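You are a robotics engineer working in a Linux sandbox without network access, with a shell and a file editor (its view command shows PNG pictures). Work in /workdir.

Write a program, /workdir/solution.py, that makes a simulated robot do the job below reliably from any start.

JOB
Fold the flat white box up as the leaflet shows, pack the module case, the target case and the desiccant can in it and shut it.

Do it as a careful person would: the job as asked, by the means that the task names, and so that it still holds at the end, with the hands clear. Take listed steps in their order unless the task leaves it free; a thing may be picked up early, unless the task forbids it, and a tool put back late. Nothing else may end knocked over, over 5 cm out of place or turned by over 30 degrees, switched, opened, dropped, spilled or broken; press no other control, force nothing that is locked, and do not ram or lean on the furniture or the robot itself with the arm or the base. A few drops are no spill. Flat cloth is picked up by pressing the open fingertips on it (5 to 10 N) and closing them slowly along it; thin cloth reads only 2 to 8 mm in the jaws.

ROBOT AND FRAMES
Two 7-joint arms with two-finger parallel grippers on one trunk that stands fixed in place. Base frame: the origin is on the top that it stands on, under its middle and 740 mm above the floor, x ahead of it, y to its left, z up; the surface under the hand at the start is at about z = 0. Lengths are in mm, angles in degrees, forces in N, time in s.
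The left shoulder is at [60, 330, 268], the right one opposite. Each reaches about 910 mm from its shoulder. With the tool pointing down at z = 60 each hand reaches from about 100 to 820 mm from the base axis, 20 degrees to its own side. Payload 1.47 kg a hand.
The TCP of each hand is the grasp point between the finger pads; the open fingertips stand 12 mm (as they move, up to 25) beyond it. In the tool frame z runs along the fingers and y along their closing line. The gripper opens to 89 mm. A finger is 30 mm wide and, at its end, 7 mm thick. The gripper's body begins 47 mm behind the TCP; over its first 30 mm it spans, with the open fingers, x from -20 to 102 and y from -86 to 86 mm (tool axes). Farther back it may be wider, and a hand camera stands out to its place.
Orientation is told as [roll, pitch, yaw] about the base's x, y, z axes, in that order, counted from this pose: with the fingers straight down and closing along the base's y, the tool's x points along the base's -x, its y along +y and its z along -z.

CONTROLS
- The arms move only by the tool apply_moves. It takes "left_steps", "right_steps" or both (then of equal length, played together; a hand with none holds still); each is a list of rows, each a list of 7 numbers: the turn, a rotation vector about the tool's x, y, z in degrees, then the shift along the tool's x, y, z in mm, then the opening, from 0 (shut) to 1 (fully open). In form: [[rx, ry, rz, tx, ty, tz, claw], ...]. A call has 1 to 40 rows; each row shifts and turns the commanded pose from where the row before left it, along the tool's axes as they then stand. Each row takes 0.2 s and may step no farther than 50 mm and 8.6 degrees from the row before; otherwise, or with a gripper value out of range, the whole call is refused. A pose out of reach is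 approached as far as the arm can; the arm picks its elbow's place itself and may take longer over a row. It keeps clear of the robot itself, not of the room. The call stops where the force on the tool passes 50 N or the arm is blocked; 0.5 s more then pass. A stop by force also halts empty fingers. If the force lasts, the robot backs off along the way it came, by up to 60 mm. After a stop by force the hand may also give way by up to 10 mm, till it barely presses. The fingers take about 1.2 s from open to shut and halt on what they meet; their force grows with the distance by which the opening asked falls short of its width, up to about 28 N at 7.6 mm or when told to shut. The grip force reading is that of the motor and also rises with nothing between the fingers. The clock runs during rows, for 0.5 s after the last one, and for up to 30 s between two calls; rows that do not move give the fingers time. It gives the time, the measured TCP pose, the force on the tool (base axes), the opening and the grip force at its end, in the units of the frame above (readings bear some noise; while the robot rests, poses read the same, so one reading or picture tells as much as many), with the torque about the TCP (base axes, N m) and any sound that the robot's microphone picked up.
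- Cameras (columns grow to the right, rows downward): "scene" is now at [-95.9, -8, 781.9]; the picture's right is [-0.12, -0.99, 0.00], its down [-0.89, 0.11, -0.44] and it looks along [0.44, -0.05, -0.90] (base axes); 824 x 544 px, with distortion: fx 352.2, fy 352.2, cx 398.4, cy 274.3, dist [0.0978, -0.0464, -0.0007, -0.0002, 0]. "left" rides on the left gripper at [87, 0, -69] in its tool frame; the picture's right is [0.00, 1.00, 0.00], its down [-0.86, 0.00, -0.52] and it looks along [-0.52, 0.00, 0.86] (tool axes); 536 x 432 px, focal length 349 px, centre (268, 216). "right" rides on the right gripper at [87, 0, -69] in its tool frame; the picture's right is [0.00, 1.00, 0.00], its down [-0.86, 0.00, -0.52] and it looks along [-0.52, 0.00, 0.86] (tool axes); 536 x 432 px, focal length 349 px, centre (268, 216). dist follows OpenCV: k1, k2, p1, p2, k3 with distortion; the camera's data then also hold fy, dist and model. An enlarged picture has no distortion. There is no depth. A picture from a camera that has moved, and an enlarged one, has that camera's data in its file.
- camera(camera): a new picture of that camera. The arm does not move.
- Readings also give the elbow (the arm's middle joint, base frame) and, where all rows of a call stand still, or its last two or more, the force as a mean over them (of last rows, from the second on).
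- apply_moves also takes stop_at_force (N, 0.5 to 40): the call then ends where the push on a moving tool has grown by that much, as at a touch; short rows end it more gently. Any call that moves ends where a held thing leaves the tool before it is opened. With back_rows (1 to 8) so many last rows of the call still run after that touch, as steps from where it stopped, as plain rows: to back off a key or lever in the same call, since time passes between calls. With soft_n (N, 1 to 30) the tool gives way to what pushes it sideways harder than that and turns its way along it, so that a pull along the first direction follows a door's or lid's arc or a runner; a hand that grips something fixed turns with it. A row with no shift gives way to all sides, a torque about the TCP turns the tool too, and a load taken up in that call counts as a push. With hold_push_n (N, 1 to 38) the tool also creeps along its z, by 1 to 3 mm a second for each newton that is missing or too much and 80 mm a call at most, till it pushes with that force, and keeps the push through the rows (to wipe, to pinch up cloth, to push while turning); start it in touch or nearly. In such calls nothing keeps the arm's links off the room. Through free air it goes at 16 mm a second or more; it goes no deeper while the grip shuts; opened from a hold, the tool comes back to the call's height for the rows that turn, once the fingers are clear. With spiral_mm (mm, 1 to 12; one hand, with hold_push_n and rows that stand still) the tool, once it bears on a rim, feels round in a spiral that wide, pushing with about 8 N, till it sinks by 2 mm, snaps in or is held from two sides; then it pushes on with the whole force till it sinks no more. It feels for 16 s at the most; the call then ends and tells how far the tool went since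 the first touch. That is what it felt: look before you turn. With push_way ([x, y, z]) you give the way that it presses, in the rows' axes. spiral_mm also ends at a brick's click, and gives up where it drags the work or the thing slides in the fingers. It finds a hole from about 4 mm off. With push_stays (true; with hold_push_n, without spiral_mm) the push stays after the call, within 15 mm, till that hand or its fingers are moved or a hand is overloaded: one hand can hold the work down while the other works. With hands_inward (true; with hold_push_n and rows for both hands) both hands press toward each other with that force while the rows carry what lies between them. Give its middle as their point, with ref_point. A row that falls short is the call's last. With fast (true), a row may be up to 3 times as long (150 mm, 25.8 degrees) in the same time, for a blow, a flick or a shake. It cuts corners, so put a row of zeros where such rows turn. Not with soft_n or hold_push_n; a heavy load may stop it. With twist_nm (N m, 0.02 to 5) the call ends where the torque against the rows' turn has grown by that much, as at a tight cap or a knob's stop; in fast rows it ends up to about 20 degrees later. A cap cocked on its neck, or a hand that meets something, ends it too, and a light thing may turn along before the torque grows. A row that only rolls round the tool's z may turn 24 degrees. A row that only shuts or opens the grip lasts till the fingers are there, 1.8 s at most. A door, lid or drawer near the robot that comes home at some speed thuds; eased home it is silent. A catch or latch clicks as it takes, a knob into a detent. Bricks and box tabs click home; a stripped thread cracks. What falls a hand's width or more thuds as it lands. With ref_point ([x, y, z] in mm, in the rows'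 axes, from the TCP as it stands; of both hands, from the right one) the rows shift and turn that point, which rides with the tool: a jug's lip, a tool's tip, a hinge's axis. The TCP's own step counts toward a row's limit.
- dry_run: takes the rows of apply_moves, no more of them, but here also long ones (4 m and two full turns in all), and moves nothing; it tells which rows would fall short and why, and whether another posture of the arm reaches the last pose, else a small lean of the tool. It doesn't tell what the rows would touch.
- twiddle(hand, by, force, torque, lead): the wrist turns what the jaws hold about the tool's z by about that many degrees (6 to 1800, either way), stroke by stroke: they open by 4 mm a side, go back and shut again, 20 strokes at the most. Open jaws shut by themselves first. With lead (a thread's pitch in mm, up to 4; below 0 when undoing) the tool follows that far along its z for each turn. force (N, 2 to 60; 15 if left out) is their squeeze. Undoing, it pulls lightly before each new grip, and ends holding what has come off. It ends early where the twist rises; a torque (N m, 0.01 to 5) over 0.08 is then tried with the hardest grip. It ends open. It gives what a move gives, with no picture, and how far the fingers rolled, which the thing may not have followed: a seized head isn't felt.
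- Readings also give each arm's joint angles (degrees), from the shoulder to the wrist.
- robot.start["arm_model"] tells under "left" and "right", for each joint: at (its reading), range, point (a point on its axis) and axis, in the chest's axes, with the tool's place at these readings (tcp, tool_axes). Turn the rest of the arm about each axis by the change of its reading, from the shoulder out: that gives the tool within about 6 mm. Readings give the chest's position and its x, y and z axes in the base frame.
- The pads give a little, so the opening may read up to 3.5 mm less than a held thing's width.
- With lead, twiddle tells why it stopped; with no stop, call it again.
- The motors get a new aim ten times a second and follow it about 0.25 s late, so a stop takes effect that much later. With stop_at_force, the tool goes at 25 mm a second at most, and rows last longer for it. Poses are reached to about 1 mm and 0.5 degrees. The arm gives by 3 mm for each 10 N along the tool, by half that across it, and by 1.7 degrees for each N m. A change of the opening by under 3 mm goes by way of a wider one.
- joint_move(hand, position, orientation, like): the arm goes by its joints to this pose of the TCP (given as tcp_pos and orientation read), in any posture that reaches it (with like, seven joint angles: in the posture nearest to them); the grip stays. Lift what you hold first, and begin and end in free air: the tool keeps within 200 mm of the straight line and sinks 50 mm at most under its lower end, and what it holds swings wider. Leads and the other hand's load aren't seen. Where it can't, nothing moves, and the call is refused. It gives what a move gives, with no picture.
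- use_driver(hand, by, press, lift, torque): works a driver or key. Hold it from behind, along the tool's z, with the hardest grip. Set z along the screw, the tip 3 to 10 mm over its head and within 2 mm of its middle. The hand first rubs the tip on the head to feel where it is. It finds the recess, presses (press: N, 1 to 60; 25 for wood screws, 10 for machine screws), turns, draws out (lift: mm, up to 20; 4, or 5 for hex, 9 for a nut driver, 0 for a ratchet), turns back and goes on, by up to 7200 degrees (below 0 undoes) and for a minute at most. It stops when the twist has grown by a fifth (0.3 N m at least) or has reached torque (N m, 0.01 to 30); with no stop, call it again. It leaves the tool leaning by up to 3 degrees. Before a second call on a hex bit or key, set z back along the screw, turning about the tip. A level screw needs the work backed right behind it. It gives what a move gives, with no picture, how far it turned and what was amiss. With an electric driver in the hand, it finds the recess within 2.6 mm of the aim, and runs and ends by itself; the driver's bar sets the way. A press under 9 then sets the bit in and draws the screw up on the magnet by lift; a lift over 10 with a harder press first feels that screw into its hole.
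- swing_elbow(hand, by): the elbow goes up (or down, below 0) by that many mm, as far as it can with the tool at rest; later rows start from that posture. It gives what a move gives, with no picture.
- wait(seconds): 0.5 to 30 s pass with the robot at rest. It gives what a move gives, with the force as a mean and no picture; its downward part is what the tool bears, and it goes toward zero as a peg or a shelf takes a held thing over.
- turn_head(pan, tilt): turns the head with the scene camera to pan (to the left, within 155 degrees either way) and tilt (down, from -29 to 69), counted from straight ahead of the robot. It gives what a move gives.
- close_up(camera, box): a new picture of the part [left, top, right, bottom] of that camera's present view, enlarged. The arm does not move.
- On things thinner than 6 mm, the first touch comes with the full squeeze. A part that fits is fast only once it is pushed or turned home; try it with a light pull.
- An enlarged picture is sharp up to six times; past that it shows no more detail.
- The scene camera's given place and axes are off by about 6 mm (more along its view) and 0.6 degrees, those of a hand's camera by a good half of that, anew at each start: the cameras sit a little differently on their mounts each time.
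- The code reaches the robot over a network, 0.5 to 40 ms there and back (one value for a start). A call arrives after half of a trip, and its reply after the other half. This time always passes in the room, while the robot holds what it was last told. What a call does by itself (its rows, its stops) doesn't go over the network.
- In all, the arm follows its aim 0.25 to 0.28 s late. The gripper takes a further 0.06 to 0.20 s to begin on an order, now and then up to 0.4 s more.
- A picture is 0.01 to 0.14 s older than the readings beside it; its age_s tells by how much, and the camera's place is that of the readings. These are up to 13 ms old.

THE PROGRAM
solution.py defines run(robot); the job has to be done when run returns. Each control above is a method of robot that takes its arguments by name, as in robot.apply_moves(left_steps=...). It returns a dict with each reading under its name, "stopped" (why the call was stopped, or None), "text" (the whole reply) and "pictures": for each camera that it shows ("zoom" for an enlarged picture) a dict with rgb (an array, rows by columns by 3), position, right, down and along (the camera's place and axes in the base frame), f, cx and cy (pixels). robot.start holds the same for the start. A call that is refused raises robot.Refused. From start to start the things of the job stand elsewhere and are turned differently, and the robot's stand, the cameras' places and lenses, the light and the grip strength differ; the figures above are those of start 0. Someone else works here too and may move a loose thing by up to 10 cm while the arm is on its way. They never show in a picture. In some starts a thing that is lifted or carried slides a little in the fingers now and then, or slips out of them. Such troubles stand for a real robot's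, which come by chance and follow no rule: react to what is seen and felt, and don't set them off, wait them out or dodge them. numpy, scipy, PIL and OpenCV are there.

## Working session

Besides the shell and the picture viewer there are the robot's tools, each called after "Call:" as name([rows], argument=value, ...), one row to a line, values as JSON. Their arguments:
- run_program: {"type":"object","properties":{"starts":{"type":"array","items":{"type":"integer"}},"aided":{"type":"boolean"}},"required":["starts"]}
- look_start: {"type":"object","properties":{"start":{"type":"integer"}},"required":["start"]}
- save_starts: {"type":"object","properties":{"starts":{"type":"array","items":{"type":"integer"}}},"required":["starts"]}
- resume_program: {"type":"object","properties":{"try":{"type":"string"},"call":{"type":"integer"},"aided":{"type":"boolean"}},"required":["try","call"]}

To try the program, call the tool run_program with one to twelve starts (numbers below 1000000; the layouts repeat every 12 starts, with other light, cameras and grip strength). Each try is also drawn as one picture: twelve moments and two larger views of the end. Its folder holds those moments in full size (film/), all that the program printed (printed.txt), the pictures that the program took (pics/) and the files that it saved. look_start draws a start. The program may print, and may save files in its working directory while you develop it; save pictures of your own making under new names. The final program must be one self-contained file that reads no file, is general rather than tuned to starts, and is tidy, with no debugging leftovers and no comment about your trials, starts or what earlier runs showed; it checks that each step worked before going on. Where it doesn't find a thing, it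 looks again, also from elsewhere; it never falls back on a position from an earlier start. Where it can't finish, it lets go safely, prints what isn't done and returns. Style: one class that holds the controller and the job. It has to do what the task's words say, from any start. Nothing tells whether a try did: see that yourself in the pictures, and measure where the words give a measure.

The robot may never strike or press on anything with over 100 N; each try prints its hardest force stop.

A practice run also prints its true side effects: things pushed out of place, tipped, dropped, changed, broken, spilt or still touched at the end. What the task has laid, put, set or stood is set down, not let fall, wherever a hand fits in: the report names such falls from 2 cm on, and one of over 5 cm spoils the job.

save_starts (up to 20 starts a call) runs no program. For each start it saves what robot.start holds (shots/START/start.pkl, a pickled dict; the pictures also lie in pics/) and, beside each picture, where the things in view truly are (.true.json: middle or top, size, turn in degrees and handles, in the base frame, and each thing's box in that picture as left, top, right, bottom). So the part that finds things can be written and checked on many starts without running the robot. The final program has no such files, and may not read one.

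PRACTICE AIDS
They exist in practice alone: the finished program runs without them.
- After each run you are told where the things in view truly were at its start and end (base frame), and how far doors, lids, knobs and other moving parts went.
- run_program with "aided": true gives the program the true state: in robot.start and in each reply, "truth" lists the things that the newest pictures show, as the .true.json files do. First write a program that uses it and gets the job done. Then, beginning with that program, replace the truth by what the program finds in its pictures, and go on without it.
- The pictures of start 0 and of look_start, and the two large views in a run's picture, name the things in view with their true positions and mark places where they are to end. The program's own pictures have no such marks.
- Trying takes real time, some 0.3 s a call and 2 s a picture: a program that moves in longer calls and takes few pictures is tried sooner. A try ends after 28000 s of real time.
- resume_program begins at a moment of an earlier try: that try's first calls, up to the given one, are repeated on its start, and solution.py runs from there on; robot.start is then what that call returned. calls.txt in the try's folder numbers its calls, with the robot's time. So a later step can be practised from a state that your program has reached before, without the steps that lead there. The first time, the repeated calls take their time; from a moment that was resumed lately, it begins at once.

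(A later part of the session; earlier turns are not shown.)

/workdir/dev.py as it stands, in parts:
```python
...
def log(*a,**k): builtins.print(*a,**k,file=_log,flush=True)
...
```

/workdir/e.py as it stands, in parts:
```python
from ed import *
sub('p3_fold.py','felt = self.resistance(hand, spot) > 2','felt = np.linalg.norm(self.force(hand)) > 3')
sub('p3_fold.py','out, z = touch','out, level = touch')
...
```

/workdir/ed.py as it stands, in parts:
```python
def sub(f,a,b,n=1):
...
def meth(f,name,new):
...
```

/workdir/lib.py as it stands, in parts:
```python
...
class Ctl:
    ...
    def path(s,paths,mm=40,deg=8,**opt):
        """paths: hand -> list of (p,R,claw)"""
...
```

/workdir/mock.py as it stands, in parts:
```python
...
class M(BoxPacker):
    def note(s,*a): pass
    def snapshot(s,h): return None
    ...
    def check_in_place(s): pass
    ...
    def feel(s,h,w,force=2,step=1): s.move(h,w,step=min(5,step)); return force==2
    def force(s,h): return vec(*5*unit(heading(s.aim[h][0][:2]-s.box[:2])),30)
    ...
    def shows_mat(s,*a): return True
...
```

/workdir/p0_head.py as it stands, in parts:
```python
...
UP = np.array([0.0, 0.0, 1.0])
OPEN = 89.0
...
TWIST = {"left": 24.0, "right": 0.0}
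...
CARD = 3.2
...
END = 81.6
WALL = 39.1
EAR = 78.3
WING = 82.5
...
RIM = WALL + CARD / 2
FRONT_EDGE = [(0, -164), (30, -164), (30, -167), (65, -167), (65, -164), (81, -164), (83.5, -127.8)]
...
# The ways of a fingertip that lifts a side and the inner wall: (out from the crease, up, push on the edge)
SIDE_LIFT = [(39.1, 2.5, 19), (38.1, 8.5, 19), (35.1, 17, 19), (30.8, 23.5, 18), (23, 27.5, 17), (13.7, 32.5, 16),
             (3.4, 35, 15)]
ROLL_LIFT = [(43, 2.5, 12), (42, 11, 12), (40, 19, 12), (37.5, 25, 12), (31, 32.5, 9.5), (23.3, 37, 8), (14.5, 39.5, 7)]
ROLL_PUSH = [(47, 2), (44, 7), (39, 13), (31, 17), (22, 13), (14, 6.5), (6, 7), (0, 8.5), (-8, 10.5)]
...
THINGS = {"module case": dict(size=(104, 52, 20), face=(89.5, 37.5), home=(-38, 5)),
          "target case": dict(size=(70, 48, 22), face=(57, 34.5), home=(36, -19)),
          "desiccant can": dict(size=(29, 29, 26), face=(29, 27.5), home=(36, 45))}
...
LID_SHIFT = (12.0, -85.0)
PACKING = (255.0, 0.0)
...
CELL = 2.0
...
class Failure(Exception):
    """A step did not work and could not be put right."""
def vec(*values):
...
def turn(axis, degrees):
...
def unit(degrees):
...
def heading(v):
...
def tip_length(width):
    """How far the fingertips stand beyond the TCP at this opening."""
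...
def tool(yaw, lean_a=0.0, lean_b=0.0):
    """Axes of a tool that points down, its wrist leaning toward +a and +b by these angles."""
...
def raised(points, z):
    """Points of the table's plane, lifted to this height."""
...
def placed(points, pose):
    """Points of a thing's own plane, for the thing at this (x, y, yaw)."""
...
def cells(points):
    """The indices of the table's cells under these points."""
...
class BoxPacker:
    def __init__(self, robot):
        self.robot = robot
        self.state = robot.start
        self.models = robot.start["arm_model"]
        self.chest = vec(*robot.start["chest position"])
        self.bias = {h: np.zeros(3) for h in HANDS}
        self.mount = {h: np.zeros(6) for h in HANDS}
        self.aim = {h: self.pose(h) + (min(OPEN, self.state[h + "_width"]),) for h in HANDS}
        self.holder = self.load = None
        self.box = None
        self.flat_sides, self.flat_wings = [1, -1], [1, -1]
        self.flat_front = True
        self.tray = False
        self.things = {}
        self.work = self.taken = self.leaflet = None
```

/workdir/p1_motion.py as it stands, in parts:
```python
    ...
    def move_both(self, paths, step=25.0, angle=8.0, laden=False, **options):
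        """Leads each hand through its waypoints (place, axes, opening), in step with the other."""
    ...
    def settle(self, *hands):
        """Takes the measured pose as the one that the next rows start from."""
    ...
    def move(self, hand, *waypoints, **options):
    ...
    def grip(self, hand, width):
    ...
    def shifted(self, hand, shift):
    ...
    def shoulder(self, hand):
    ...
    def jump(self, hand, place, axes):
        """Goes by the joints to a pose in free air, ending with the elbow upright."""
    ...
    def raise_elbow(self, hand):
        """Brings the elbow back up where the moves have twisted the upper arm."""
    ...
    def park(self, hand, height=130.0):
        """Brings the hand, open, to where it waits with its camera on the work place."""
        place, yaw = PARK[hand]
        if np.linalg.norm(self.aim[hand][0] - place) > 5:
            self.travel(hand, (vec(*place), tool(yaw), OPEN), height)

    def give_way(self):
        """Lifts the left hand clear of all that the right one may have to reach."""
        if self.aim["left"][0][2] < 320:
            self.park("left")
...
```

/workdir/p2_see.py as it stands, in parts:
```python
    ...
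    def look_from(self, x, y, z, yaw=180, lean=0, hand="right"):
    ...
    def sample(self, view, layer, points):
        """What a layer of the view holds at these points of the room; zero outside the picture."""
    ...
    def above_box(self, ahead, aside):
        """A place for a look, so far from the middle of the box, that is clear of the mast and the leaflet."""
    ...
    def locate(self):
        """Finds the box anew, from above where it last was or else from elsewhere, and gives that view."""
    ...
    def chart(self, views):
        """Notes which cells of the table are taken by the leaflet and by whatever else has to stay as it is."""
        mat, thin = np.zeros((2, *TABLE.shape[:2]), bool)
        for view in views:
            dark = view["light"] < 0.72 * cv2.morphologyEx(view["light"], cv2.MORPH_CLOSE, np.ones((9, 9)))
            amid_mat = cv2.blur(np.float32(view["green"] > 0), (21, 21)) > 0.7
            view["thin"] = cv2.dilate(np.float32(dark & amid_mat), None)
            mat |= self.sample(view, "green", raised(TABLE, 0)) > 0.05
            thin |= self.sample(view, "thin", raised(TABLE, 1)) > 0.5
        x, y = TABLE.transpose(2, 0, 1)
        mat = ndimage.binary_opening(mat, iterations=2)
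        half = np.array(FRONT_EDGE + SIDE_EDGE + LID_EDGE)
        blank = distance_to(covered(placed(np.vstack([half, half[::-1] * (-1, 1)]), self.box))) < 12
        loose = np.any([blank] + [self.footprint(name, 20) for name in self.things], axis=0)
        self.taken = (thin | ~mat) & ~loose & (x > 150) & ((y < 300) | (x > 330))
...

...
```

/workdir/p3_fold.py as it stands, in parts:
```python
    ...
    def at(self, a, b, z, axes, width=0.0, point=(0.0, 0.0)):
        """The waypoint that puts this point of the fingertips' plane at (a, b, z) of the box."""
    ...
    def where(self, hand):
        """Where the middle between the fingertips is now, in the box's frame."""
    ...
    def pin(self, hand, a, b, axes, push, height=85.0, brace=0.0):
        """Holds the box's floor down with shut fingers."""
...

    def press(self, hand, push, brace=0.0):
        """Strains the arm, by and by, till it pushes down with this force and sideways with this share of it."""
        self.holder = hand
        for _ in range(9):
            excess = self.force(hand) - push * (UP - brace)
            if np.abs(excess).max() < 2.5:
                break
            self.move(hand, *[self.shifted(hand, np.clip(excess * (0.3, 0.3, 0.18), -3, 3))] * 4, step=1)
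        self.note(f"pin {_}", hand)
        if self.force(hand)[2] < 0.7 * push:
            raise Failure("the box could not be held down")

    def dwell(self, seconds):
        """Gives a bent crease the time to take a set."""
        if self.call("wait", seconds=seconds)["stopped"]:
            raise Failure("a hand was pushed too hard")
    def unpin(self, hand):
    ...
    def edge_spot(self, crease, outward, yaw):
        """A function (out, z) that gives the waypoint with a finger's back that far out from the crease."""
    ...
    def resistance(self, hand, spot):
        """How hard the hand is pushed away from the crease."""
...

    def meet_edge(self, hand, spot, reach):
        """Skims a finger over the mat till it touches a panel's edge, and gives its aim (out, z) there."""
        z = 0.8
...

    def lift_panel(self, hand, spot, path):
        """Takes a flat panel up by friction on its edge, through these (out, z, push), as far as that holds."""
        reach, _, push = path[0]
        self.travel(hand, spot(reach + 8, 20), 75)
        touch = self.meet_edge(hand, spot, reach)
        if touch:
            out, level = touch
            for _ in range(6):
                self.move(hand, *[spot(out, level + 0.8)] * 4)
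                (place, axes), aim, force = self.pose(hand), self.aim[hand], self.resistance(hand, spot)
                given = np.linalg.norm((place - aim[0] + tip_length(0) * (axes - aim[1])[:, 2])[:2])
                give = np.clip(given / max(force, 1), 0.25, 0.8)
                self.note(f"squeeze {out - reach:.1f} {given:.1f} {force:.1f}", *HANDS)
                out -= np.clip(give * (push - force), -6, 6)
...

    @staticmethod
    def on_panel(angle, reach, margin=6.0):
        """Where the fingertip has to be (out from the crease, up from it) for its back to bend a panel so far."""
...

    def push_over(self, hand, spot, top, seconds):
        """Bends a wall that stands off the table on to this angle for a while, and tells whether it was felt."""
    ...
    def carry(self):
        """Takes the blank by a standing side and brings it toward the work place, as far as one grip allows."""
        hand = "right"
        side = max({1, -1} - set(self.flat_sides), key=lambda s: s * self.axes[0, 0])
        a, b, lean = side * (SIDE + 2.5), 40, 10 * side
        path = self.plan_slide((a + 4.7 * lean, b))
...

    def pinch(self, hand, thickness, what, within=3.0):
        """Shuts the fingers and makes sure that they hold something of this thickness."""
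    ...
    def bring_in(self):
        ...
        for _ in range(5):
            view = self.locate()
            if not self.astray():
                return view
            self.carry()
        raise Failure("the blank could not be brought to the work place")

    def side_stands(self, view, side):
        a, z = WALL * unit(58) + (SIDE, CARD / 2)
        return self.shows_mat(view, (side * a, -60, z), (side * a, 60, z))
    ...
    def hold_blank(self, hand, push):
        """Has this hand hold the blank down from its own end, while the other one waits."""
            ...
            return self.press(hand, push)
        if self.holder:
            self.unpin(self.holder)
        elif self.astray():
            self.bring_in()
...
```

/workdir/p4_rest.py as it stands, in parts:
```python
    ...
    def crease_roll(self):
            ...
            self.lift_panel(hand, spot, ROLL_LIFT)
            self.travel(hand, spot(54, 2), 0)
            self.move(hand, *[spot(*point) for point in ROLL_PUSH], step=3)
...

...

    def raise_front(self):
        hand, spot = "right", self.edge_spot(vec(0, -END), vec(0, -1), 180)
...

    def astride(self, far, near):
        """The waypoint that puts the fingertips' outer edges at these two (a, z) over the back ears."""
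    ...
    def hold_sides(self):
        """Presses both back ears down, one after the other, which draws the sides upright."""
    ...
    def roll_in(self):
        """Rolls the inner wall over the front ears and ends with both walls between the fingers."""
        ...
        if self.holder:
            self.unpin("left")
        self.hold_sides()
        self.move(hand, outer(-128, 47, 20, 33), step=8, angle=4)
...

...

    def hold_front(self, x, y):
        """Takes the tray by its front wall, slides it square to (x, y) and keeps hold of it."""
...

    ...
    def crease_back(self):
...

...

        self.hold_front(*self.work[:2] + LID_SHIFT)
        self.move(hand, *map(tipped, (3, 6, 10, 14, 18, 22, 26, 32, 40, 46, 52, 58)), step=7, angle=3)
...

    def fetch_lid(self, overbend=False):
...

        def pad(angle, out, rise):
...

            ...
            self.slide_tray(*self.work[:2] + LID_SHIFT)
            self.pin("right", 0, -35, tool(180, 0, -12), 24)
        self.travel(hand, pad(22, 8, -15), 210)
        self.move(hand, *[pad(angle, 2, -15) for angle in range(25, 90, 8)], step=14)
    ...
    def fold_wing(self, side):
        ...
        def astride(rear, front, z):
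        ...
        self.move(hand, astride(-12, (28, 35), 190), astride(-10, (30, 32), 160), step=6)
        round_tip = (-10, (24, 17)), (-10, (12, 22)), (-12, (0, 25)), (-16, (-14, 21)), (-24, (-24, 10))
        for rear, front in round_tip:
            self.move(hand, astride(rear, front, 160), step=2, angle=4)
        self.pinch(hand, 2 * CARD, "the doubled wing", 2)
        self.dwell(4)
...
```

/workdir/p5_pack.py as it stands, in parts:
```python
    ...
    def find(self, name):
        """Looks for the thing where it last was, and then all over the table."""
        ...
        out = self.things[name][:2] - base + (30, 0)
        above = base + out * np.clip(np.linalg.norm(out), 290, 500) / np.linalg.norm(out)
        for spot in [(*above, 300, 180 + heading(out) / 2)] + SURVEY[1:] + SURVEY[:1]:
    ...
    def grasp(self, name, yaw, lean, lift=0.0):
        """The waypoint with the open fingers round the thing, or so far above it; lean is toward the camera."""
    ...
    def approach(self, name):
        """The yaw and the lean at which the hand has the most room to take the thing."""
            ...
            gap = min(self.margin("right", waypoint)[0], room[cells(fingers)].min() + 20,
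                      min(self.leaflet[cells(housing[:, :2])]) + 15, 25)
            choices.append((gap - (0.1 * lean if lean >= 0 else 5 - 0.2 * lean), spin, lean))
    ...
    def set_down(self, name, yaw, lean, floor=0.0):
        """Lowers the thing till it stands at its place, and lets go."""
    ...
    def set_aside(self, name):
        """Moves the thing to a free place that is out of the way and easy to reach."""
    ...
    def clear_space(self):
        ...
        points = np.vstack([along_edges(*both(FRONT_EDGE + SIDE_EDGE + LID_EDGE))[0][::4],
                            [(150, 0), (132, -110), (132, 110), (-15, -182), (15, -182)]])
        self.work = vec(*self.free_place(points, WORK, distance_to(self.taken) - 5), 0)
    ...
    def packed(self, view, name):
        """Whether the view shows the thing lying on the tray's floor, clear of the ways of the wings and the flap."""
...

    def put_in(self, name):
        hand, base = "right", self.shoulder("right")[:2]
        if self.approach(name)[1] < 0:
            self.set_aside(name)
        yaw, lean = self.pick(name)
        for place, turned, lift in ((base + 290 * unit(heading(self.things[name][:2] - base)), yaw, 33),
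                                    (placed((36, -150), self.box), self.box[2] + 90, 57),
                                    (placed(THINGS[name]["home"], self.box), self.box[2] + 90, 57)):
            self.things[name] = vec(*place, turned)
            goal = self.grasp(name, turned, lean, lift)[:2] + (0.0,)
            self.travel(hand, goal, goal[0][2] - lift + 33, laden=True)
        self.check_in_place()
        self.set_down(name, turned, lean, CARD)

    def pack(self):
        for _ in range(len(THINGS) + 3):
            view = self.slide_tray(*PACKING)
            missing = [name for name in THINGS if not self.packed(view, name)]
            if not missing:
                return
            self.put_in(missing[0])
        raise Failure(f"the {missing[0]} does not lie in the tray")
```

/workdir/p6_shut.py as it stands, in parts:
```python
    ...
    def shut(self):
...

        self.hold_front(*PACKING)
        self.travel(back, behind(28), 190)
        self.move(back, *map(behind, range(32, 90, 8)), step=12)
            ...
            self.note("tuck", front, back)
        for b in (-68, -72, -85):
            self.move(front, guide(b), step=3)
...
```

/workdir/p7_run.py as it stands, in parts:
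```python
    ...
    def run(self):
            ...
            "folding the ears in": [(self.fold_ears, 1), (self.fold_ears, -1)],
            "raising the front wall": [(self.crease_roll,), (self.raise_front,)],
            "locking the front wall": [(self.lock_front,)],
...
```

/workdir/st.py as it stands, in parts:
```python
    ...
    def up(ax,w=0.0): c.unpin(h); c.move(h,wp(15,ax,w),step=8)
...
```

View /workdir/m.png

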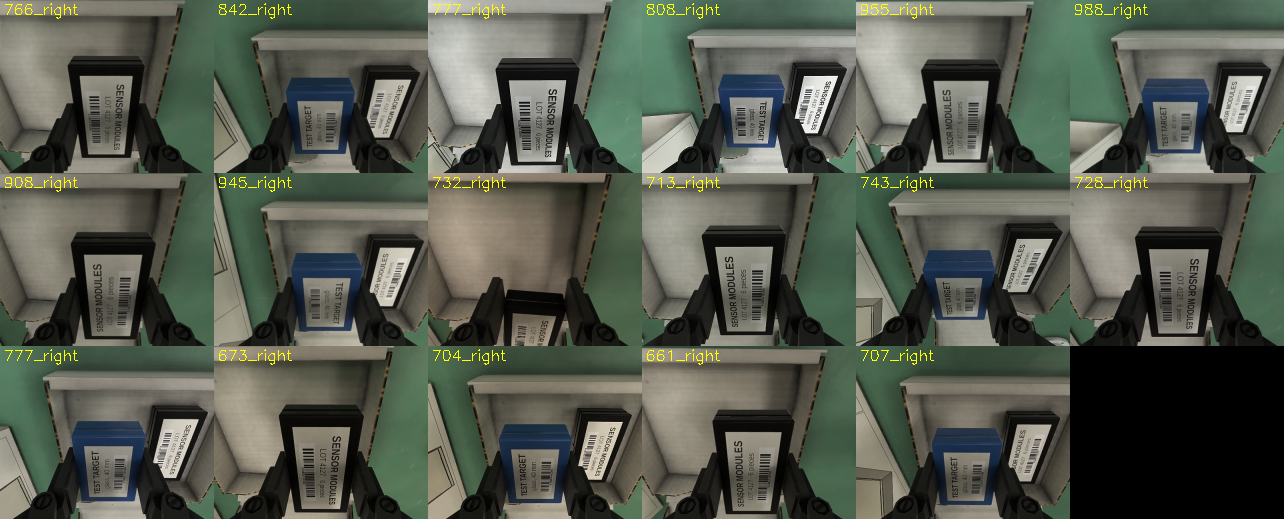

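```bash
cd /workdir && cat ed.py && cat > e70.py <<'E'
from ed import *
# ---- motion
meth('p1_motion.py','travel','''    def off_wall(self, waypoint):
        """How far the hand keeps from the wall behind the table at this waypoint."""
        place, axes, width = waypoint
        half = max(55, 42 + width / 2)
        corners = np.array([(102, 25, -62), (20, half, -50), (-20, half, -50), (-55, 30, -100)])
        return self.wall - place[0] - (np.vstack([corners, corners * (1, -1, 1)]) @ axes[0]).max()

    def travel(self, hand, goal, height=95.0, **options):
        """Goes to the goal through free air in legs, as the errors of relative steps add up."""
        route = [(w[0] + (min(0, self.off_wall(w)), 0, 0), *w[1:]) for w in self.route(hand, goal, height)]
        legs = len(route) // 7 + 1
        for k in range(legs):
            self.move(hand, *route[k * len(route) // legs:(k + 1) * len(route) // legs], step=37, **options)
            self.settle(hand)
            self.raise_elbow(hand)
        self.move(hand, route[-1], goal, **options)
''')
sub('p1_motion.py','''            self.travel(hand, (vec(*place), tool(yaw), OPEN), height)
''','''            self.travel(hand, (vec(*place), tool(yaw), OPEN), height)
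            if abs(self.state[hand + "_joint angles"][2] - TWIST[hand]) > 10:
                with suppress(self.robot.Refused):
                    self.jump(hand, vec(*place), tool(yaw))
''')
sub('p0_head.py','''        self.things = {}
''','''        self.things, self.placed = {}, set()
        self.wall = np.inf
''')
sub('p2_see.py','''        half = np.array(FRONT_EDGE''','''        self.wall = x[mat.sum(1) > 0.3 * mat.sum(1).max()].max() + 2 * CELL
        half = np.array(FRONT_EDGE''')
# ---- pressing and lifting
meth('p3_fold.py','press','''    def press(self, hand, push, brace=0.0):
        """Strains the arm, by and by, till it pushes down with this force and sideways with this share of it."""
        self.holder, gain, last = hand, vec(0.25, 0.25, 0.22), 0
        seen = []
        for _ in range(14):
            excess = self.force(hand) - push * (UP - brace)
            seen.append(round(self.force(hand)[2]))
            if -3 < excess[2] < 6 and np.abs(excess[:2]).max() < 4:
                break
            gain, last = np.where(excess * last < -9, gain / 2, gain), excess
            self.move_both({hand: [self.shifted(hand, np.clip(gain * excess, -2.3, 2.3))] * 3}, 1.2)
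        self.note(f"pin {_} {seen}", hand)
        if self.force(hand)[2] < 0.7 * push:
            raise Failure("the box could not be held down")
''')
meth('p3_fold.py','meet_edge','''    def meet_edge(self, hand, spot, reach, push):
        """Slides a finger over the mat till it presses on a panel's edge with this force.

        Gives how far out the finger is then aimed and how far the arm gives for each newton, or None if the finger
        slipped over the edge."""
        self.move(hand, spot(reach + 5, 20), spot(reach + 5, 6), step=8)
        self.move(hand, spot(reach + 5, 0), step=3)
        out = reach - 1
        for _ in range(8):
            self.move(hand, *[self.aim[hand]] * 2, *[spot(out, 0)] * 3, step=1, hold_push_n=2.5)
            (place, axes), aim, force = self.pose(hand), self.aim[hand], self.resistance(hand, spot)
            given = np.linalg.norm((place - aim[0] + tip_length(0) * (axes - aim[1])[:, 2])[:2])
            give = np.clip(given / max(force, 1), 0.25, 0.8)
            self.note(f"squeeze {out - reach:.1f} {given:.1f} {force:.1f}", hand, self.holder)
            if self.where(hand)[2] > 1.7 and force < 0.3 * push:
                break
            out -= np.clip(give * (push - force), -5, 5)
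            if abs(push - force) < 2.5:
                return out, give
        return None
''')
meth('p3_fold.py','lift_panel','''    def lift_panel(self, hand, spot, path):
        """Takes a flat panel up by friction on its edge, through these (out, z, push), as far as that holds."""
        reach, _, push = path[0]
        self.travel(hand, spot(reach + 5, 20), 75)
        touch = self.meet_edge(hand, spot, reach, push)
        if touch:
            out, give = touch
            self.move(hand, *[spot(out + x - reach + give * (push - force), z) for x, z, force in path], step=3)
            self.note("lifted", hand, self.holder)
        self.move(hand, spot(reach + 8, 0.9 * reach), step=8)
        self.settle(hand)
        self.note("rest", hand)
''')
sub('p0_head.py','''SIDE_LIFT = [(39.1, 2.5, 19), (38.1, 8.5, 19), (35.1, 17, 19), (30.8, 23.5, 18), (23, 27.5, 17), (13.7, 32.5, 16),
             (3.4, 35, 15)]
ROLL_LIFT = [(43, 2.5, 12), (42, 11, 12), (40, 19, 12),''','''SIDE_LIFT = [(39.1, 2.5, 19), (38.1, 8.5, 19), (35.1, 17, 19), (30.8, 23.5, 18), (23, 28, 17), (13.7, 34, 16),
             (3.4, 37, 15)]
ROLL_LIFT = [(43, 1.5, 14), (42, 11, 14), (40, 19, 13),''')
sub('p3_fold.py','def on_panel(angle, reach, margin=6.0)','def on_panel(angle, reach, margin=8.0)')
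# ---- front wall
sub('p4_rest.py','self.travel(hand, spot(54, 2), 0)','self.travel(hand, spot(50, 4), 0)')
meth('p4_rest.py','raise_front','''    def lift_front(self):
        """Takes the inner wall between the fingers and draws the front wall up by it."""
        hand = "right"

        def held(angle, width=0.0):
            b, z = vec(-END, CARD / 2) + WALL * unit(180 - angle) + 16 * unit(90 - angle / 4.5)
            return self.at(0, b, z, tool(180, 0, angle / 4.5), width)

        self.hold_blank("left", 26)
        self.travel(hand, self.at(0, -121, 56, tool(180), 50), 0)
        self.move(hand, held(0, 50), step=10)
        self.grip(hand, 5)
        self.pinch(hand, CARD + 1, "the inner wall", 4)
        self.move(hand, *map(held, (20, 40, 60, 76)), step=4, angle=2)
        self.note("raise", hand, "left")
        self.dwell(2)
        self.move(hand, held(55), step=6)
        self.grip(hand, 50)
        self.move(hand, self.at(0, -100, 76, tool(180), 50), step=10)
        self.note("raised")

    def raise_front(self):
        """Pushes the front wall upright till it springs back no farther than to where the mat shows under it."""
        hand, spot = "right", self.edge_spot(vec(0, -END), vec(0, -1), 180)
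        for _ in range(2):
            self.hold_blank("left", 26)
            self.travel(hand, spot(WALL + 12, 70), 0)
            felt = self.push_over(hand, spot, 96, 5)
            self.park(hand, 0)
            self.check_in_place()
            seen = self.shows_mat(self.snapshot(hand), (-50, -END - 9, 0), (50, -END - 9, 0))
            self.note(f"front {felt} {seen}")
            if felt and seen:
                return
        if not felt:
            raise Failure("the front wall would not come up")
''')
sub('p4_rest.py','''        hand = "right"
        self.roll_in()''','''        hand = "right"
        self.raise_front()
        self.roll_in()''')
sub('p4_rest.py','''        if self.holder:
            self.unpin("left")
        self.hold_sides()''','''        self.unpin("left")
        self.hold_sides()''')
sub('p7_run.py','(self.raise_front,)','(self.lift_front,)')
meth('p4_rest.py','hold_front','''    def hold_front(self, x, y, z=26.0):
        """Takes the tray by its front wall, down to this height, slides it square to (x, y) and keeps hold of it."""
        hand = "right"
        self.travel(hand, self.at(0, -EAR, 55, tool(180), 30), 80)
        self.check_in_place()
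        if self.feel(hand, self.at(0, -EAR, z, tool(180), 30), force=5, step=5):
            raise Failure("the fingers did not go over the front wall")
        self.pinch(hand, 3 * CARD, "the front wall")
        self.box = vec(x, y, 0)
        self.move(hand, self.at(0, -EAR, z + 0.5, tool(180)), step=8, angle=3)
        self.note("slid", hand)
''')
sub('p4_rest.py','self.hold_front(*self.work[:2] + LID_SHIFT)','self.hold_front(*self.work[:2] + LID_SHIFT, 8)')
sub('p4_rest.py','''            self.pin("right", 0, -35, tool(180, 0, -12), 24)
        self.travel(hand, pad(22, 8, -15), 210)''','''            self.pin("right", 0, 10, tool(180, 0, -21), 28)
        self.press("right", 28)
        self.travel(hand, pad(22, 8, -15), 190)''')
sub('p4_rest.py','''        round_tip = (-10, (24, 17)), (-10, (12, 22)), (-12, (0, 25)), (-16, (-14, 21)), (-24, (-24, 10))
        for rear, front in round_tip:
            self.move(hand, astride(rear, front, 160), step=2, angle=4)
        self.pinch(hand, 2 * CARD, "the doubled wing", 2)''','''        round_tip = (-10, (23, 16)), (-12, (5, 15)), (-17, (-7, 20)), (-25, (-22, 22)), (-32, (-32, 22))
        for rear, front in round_tip:
            self.move(hand, astride(rear, front, 160), step=2, angle=4)
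            self.note("round", hand)
        self.move(hand, astride(-26, (-26, 10), 160), step=1.5)
        self.pinch(hand, 2 * CARD + 1, "the doubled wing")''')
# ---- things
sub('p5_pack.py','np.clip(np.linalg.norm(out), 290, 500)','np.clip(np.linalg.norm(out), 290, 450)')
sub('p5_pack.py','''                      min(self.leaflet[cells(housing[:, :2])]) + 15, 25)''','''                      min(self.leaflet[cells(housing[:, :2])]) + 15, 2 * self.off_wall(waypoint), 25)''')
meth('p5_pack.py','pick','''    def draw_out(self, name):
        """Hooks the leaning fingers behind a thing that lies too near the wall to be taken, and draws it forward."""
        hand, pose, (length, width, height) = "right", self.things[name], THINGS[name]["size"]
        away = turn("z", np.clip(pose[2] % 180 - 90, -45, 45) * (length > width))
        axes = away @ tool(90, -35)
        edge = vec(*pose[:2], height + 14) + away[:, 0] * width / 2 - tip_length(0) * axes[:, 2]
        self.travel(hand, (edge - 5 * away[:, 0], axes, 0.0), 120)
        if self.feel(hand, (edge + 26 * away[:, 0], axes, 0.0)):
            self.note("wall", hand)
            self.move(hand, self.shifted(hand, -1.5 * away[:, 0]))
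        self.feel(hand, self.shifted(hand, -26 * UP), force=3)
        self.note("hooked", hand)
        self.feel(hand, self.shifted(hand, UP - 60 * away[:, 0]), force=15, step=5)
        self.move(hand, self.shifted(hand, -40 * axes[:, 2] + 15 * away[:, 0]))

    def pick(self, name):
        """Takes the thing, after a last look from close above it, and gives the hand's yaw and lean."""
        hand = "right"
        for looks in range(5):
            spin, lean = self.approach(name)
            yaw = self.things[name][2] + spin
            if self.off_wall(self.grasp(name, yaw, lean)) < 0:
                self.draw_out(name)
            else:
                self.travel(hand, self.grasp(name, yaw, lean, 60), 120)
                pose = self.spot(self.snapshot(hand), name)
                pose = self.things[name] if pose is None and looks else pose
                if pose is not None and np.linalg.norm(pose[:2] - self.things[name][:2]) < 20:
                    if name != "desiccant can":
                        yaw += (pose[2] - yaw + 90) % 180 - 90
                    self.things[name] = pose
                    self.move(hand, self.grasp(name, yaw, lean, 45), step=12)
                    if not self.feel(hand, self.grasp(name, yaw, lean), force=4, step=4):
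                        self.pinch(hand, THINGS[name]["size"][1] - 1, "the " + name, 4)
                        self.load = name, pose, yaw, lean
                        return yaw, lean
            self.find(name)
        raise Failure(f"the {name} could not be taken")

    def off_centre(self, name, lift):
        """How far (x, y) a case that is held over the tray sits off the fingers' middle, by where its end shows."""
        length, width, _ = THINGS[name]["size"]
        way, steps = -unit(self.things[name][2]), np.arange(-22, 80)
        points = raised(self.things[name][:2] + steps[:, None] * way, lift)
        red, _, blue = self.sample(self.snapshot("right"), "rgb", points).T + 1
        pale = np.log(red * red / blue)
        ends = steps[:-4][pale[4:] - pale[:-4] > 0.8]
        self.note(f"ends {ends}")
        return way * np.clip(ends[-1] - length / 2, -length / 2, length / 2) if len(ends) and length > width else 0
''')
sub('p5_pack.py','(-15, -182), (15, -182)]','(-15, -184), (5, -184), (25, -184), (42, -184)]')
meth('p5_pack.py','put_in','''    def put_in(self, name):
        hand, base = "right", self.shoulder("right")[:2]

        def bring(place, turned, lift):
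            self.things[name] = vec(*place, turned)
            goal = self.grasp(name, turned, lean, lift)[:2] + (0.0,)
            self.travel(hand, goal, goal[0][2], laden=True)

        self.placed.discard(name)
        if self.approach(name)[1] < 0:
            self.set_aside(name)
        yaw, lean = self.pick(name)
        square, home = self.box[2] + 90, placed(THINGS[name]["home"], self.box)
        if np.linalg.norm(self.things[name][:2] - self.box[:2]) > 170:
            bring(base + 290 * unit(heading(self.things[name][:2] - base)), yaw, 33)
            bring(placed((36, -170), self.box), square, 33)
        bring(home, square, 57)
        self.check_in_place()
        bring(home - self.off_centre(name, 57), square, 57)
        self.set_down(name, square, lean, CARD)
        self.placed.add(name)
''')
sub('p5_pack.py','if not self.packed(view, name)]','if not (self.packed(view, name) and name in self.placed)]')
# ---- shutting
sub('p6_shut.py','''        self.hold_front(*PACKING)
        self.travel(back,''','''        self.pack()
        self.hold_front(*PACKING)
        self.park(back)
        self.travel(back,''')
sub('p6_shut.py','''        for b in (-68, -72, -85):''','''        if self.force(back)[2] > 18:
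            raise Failure("the lid does not go down")
        for b in (-68, -72, -85):''')
sub('p6_shut.py','''        view = self.locate()
        flap_in = self.shows_mat(view, (-50, -END - 7, RIM), (50, -END - 7, RIM))
        lid_down = self.shows_mat(self.look_from(*self.above_box(55, -40), 150), (-WING, -68, RIM + 10), (-WING, -45, RIM + 10))
        self.note(f"shut {flap_in} {lid_down}")
        self.park(front)
        if not (flap_in and lid_down):
            raise Failure("the lid does not stay down with its flap inside")
''','''        self.check_shut()

    def check_shut(self):
        """Makes sure that the mat shows close before and behind the box, and close over the front of its lid."""
        above = self.locate()
        aslant = self.look_from(*self.above_box(55, -40), 150)
        self.park("right")
        ends_clear = [self.shows_mat(above, (-50, b, RIM), (50, b, RIM)) for b in (-END - 7, END + 13)]
        lid_down = self.shows_mat(aslant, (-WING, -68, RIM + 10), (-WING, -45, RIM + 10))
        self.note(f"shut {ends_clear} {lid_down}")
        if not (all(ends_clear) and lid_down):
            raise Failure("the lid does not stay down with its flap inside")
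''')
E
python3 e70.py; echo 'def stage(c): c.run()' > st.py; ./mk2.sh; cat mock.py | head -80
```

```text
def sub(f,a,b,n=1):
    s=open(f).read(); assert a in s,(f,a[:60]); open(f,'w').write(s.replace(a,b) if n==0 else s.replace(a,b,n))
def meth(f,name,new):
    import re
    s=open(f).read(); m=re.search(r'(    @\w+\n)?    def '+name+r'\(.*?(?=\n    def |\n    @|\n    # -|\Z)',s,re.S); assert m,name
    open(f,'w').write(s[:m.start()]+new.lstrip('\n')+s[m.end():] if new else s[:m.start()]+s[m.end()+1:])
23:02:24
from off import *
from see0 import truth
import pickle,sys,inspect
def jac(c,h,q):
    tcp,now,P,H=c.chain(h,q); return tcp,now,P,np.vstack([np.cross(H,tcp-P).T,300*H.T])
def ik(c,h,q,place,axes):
    q=q.copy()
    for _ in range(6):
        tcp,now,P,J=jac(c,h,q); e=np.r_[place-tcp,300*Rotation.from_matrix(axes@now.T).as_rotvec()]
        d=np.degrees(J.T@np.linalg.solve(J@J.T+25*np.eye(6),e)); q+=d
        if abs(d).max()<1.5: break
    return q
class Fake:
    def swing_elbow(s,hand,by):
        h=hand; q=s.q[h]; z0=z=s.c.chain(h,q)[2][3][2]; s.swings+=1; s.t+=2
        for _ in range(60):
            if z>=z0+by: break
            n=np.linalg.svd(jac(s.c,h,q)[3])[2][-1]
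            z2,k=max((s.c.chain(h,q+k*n)[2][3][2],k) for k in(3,-3))
            if z2<z+.03: break
            q=ik(s.c,h,q+k*n,*s.p[h]); z=s.c.chain(h,q)[2][3][2]
        s.q[h]=q; return s.rep()
    class Refused(Exception): pass
    def __init__(s):
        s.p={'left':(vec(387,61,341),tool(0)),'right':(vec(467,-461,327),tool(0))}; s.w={h:89 for h in HANDS}; s.q={h:vec(*ARM[h]['at']) for h in HANDS}; s.swings=0; s.J3={h:[] for h in HANDS}; s.start=s.rep(); s.start.update({'arm_model':ARM,'chest position':[0,0,268]}); s.worst={}; s.t=0; s.n=0; s.B={}; s.held={}
    def rep(s):
        r=dict(stopped=None,text='heard: click')
        for h in HANDS: r.update({h+'_tcp_pos':list(s.p[h][0]),h+'_orientation':Rotation.from_matrix(s.p[h][1]@DOWN).as_euler('xyz',degrees=True),h+'_width':s.w[h],h+'_force':[0,0,30],h+'_joint angles':list(s.q[h])})
        return r
    def apply_moves(s,left_steps=None,right_steps=None,**k):
        S={h:r for h,r in zip(HANDS,(left_steps,right_steps)) if r}; s.n+=1; s.t+=.5
        where='/'.join([f.function for f in inspect.stack(0)[1:] if f.function not in('call','move','move_both','travel','<module>','attempt','<lambda>','run')][:2][::-1])
        for i in range(len(next(iter(S.values())))):
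            s.t+=.2
            for h in S:
                r=vec(*S[h][i]); p,A=s.p[h]; assert np.linalg.norm(r[:3])<8.6 and np.linalg.norm(r[3:6])<50
                s.p[h]=(p+A@r[3:6],A@Rotation.from_rotvec(r[:3],degrees=True).as_matrix()); s.w[h]=r[6]*89 if r[6]>0 or not s.held.get(h) else s.w[h]; s.held[h]=s.held.get(h) and r[6]==0
                q=ik(s.c,h,s.q[h],*s.p[h]); v=abs(q-s.q[h])[:6].max(); s.q[h]=q; s.J3[h].append(q[2])
                if s.p[h][0][2]<70 and 7-v<min(0,s.worst.get((where,h[0],'speed'),(0,))[0]): s.worst[where,h[0],'speed']=(round(7-v),s.p[h][0].round())
            if s.c.leaflet is None: continue
            for h in HANDS:
                if h in s.B and np.abs(s.B[h][0]-s.p[h][0]).max()+200*np.abs(s.B[h][1]-s.p[h][1]).max()<12: continue
                p,A=s.p[h]; w=(p,A,0); s.c.posture=lambda *a:s.q[h]; e,b=s.c.body(h,w); del s.c.posture; q=s.q[h]; s.B[h]=(p,A,b); wr=p-WRIST*A[:,2]-s.c.shoulder(h); W=s.w[h]/2
                pts=p+np.array([(102,0,-62),(-55,0,-100)]+[(x,y*q,z) for q in(1,-1) for x,y,z in((15,W+6,24),(-15,W+6,24),(0,W+13,16),(0,W+42,-50))])@A.T
                m=dict(elbow=420-e[1],J4=174-q[3],J3=55-abs(q[2]),mast=cdist(b,MAST).min()-80,stop=170-abs(q[6]),leaf=min(s.c.leaflet[cells(pts[:,:2])]+8+.5*pts[:,2]))
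                if len(s.B)==2: m['arms']=cdist(s.B['left'][2],s.B['right'][2]).min()-120
                for u,v in m.items():
                    key=(where,h[0],u)
                    if v<min(0,s.worst.get(key,(0,))[0]): s.worst[key]=(round(v),p.round())
        return s.rep()
    def wait(s,seconds): s.t+=seconds; return s.rep()
    def joint_move(s,hand,position,orientation,like): s.q[hand]=vec(*like); s.p[hand]=(vec(*position),turn('xyz',orientation)@DOWN); return s.rep()
class M(BoxPacker):
    def note(s,*a): pass
    def snapshot(s,h): return None
    def survey(s):
        for h,p,A in (("left", ASIDE, tool(PARK["left"][1])), ("right", (400, -380, 340), tool(180))): s.jump(h,vec(*p),A)
        for p in SURVEY[4::-1]: s.look_from(*p)
        V=[]
        for p in pickle.load(open(f'runs/051_start{s.k}/P.pkl','rb')):
            s.call=lambda *a,**k:{'pictures':{p['hand']:p}}; V.append(BoxPacker.snapshot(s,p['hand']))
        del s.call
        s.box,_=BoxPacker.fit_box(s,V[4:],truth(s.k)[0],True); s.things={n:s.spot_in(V[1:5],n) for n in THINGS}
        if s.k==3: s.things['desiccant can']=vec(185,-421,0)
        s.chart(V); s.calibrate('right',[])
    def search_box(s,v): return s.box
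    def fit_box(s,v,p,calibrate=False): return s.box,1
    def check_in_place(s): pass
    def expect(s,*a): pass
    def spot(s,v,n,*a): return BoxPacker.spot(s,v,n) if v else s.things[n].copy()
    def pinch(s,h,t,*a): s.grip(h,0); s.robot.w[h]=s.state[h+'_width']=t; s.robot.held[h]=True
    def attempt(s,f,*a): return f(*a)
    def feel(s,h,w,force=2,step=1): s.move(h,w,step=min(5,step)); return force==2
    def force(s,h): return vec(*5*unit(heading(s.aim[h][0][:2]-s.box[:2])),30)
    def ear_angle(s,*a): return 80
    def resistance(s,h,spot): return 19
    def press(s,h,*a): s.holder=h
    def shows_mat(s,*a): return True
exec(open('mock_st.py').read())
for k in map(int,sys.argv[1:]):
```

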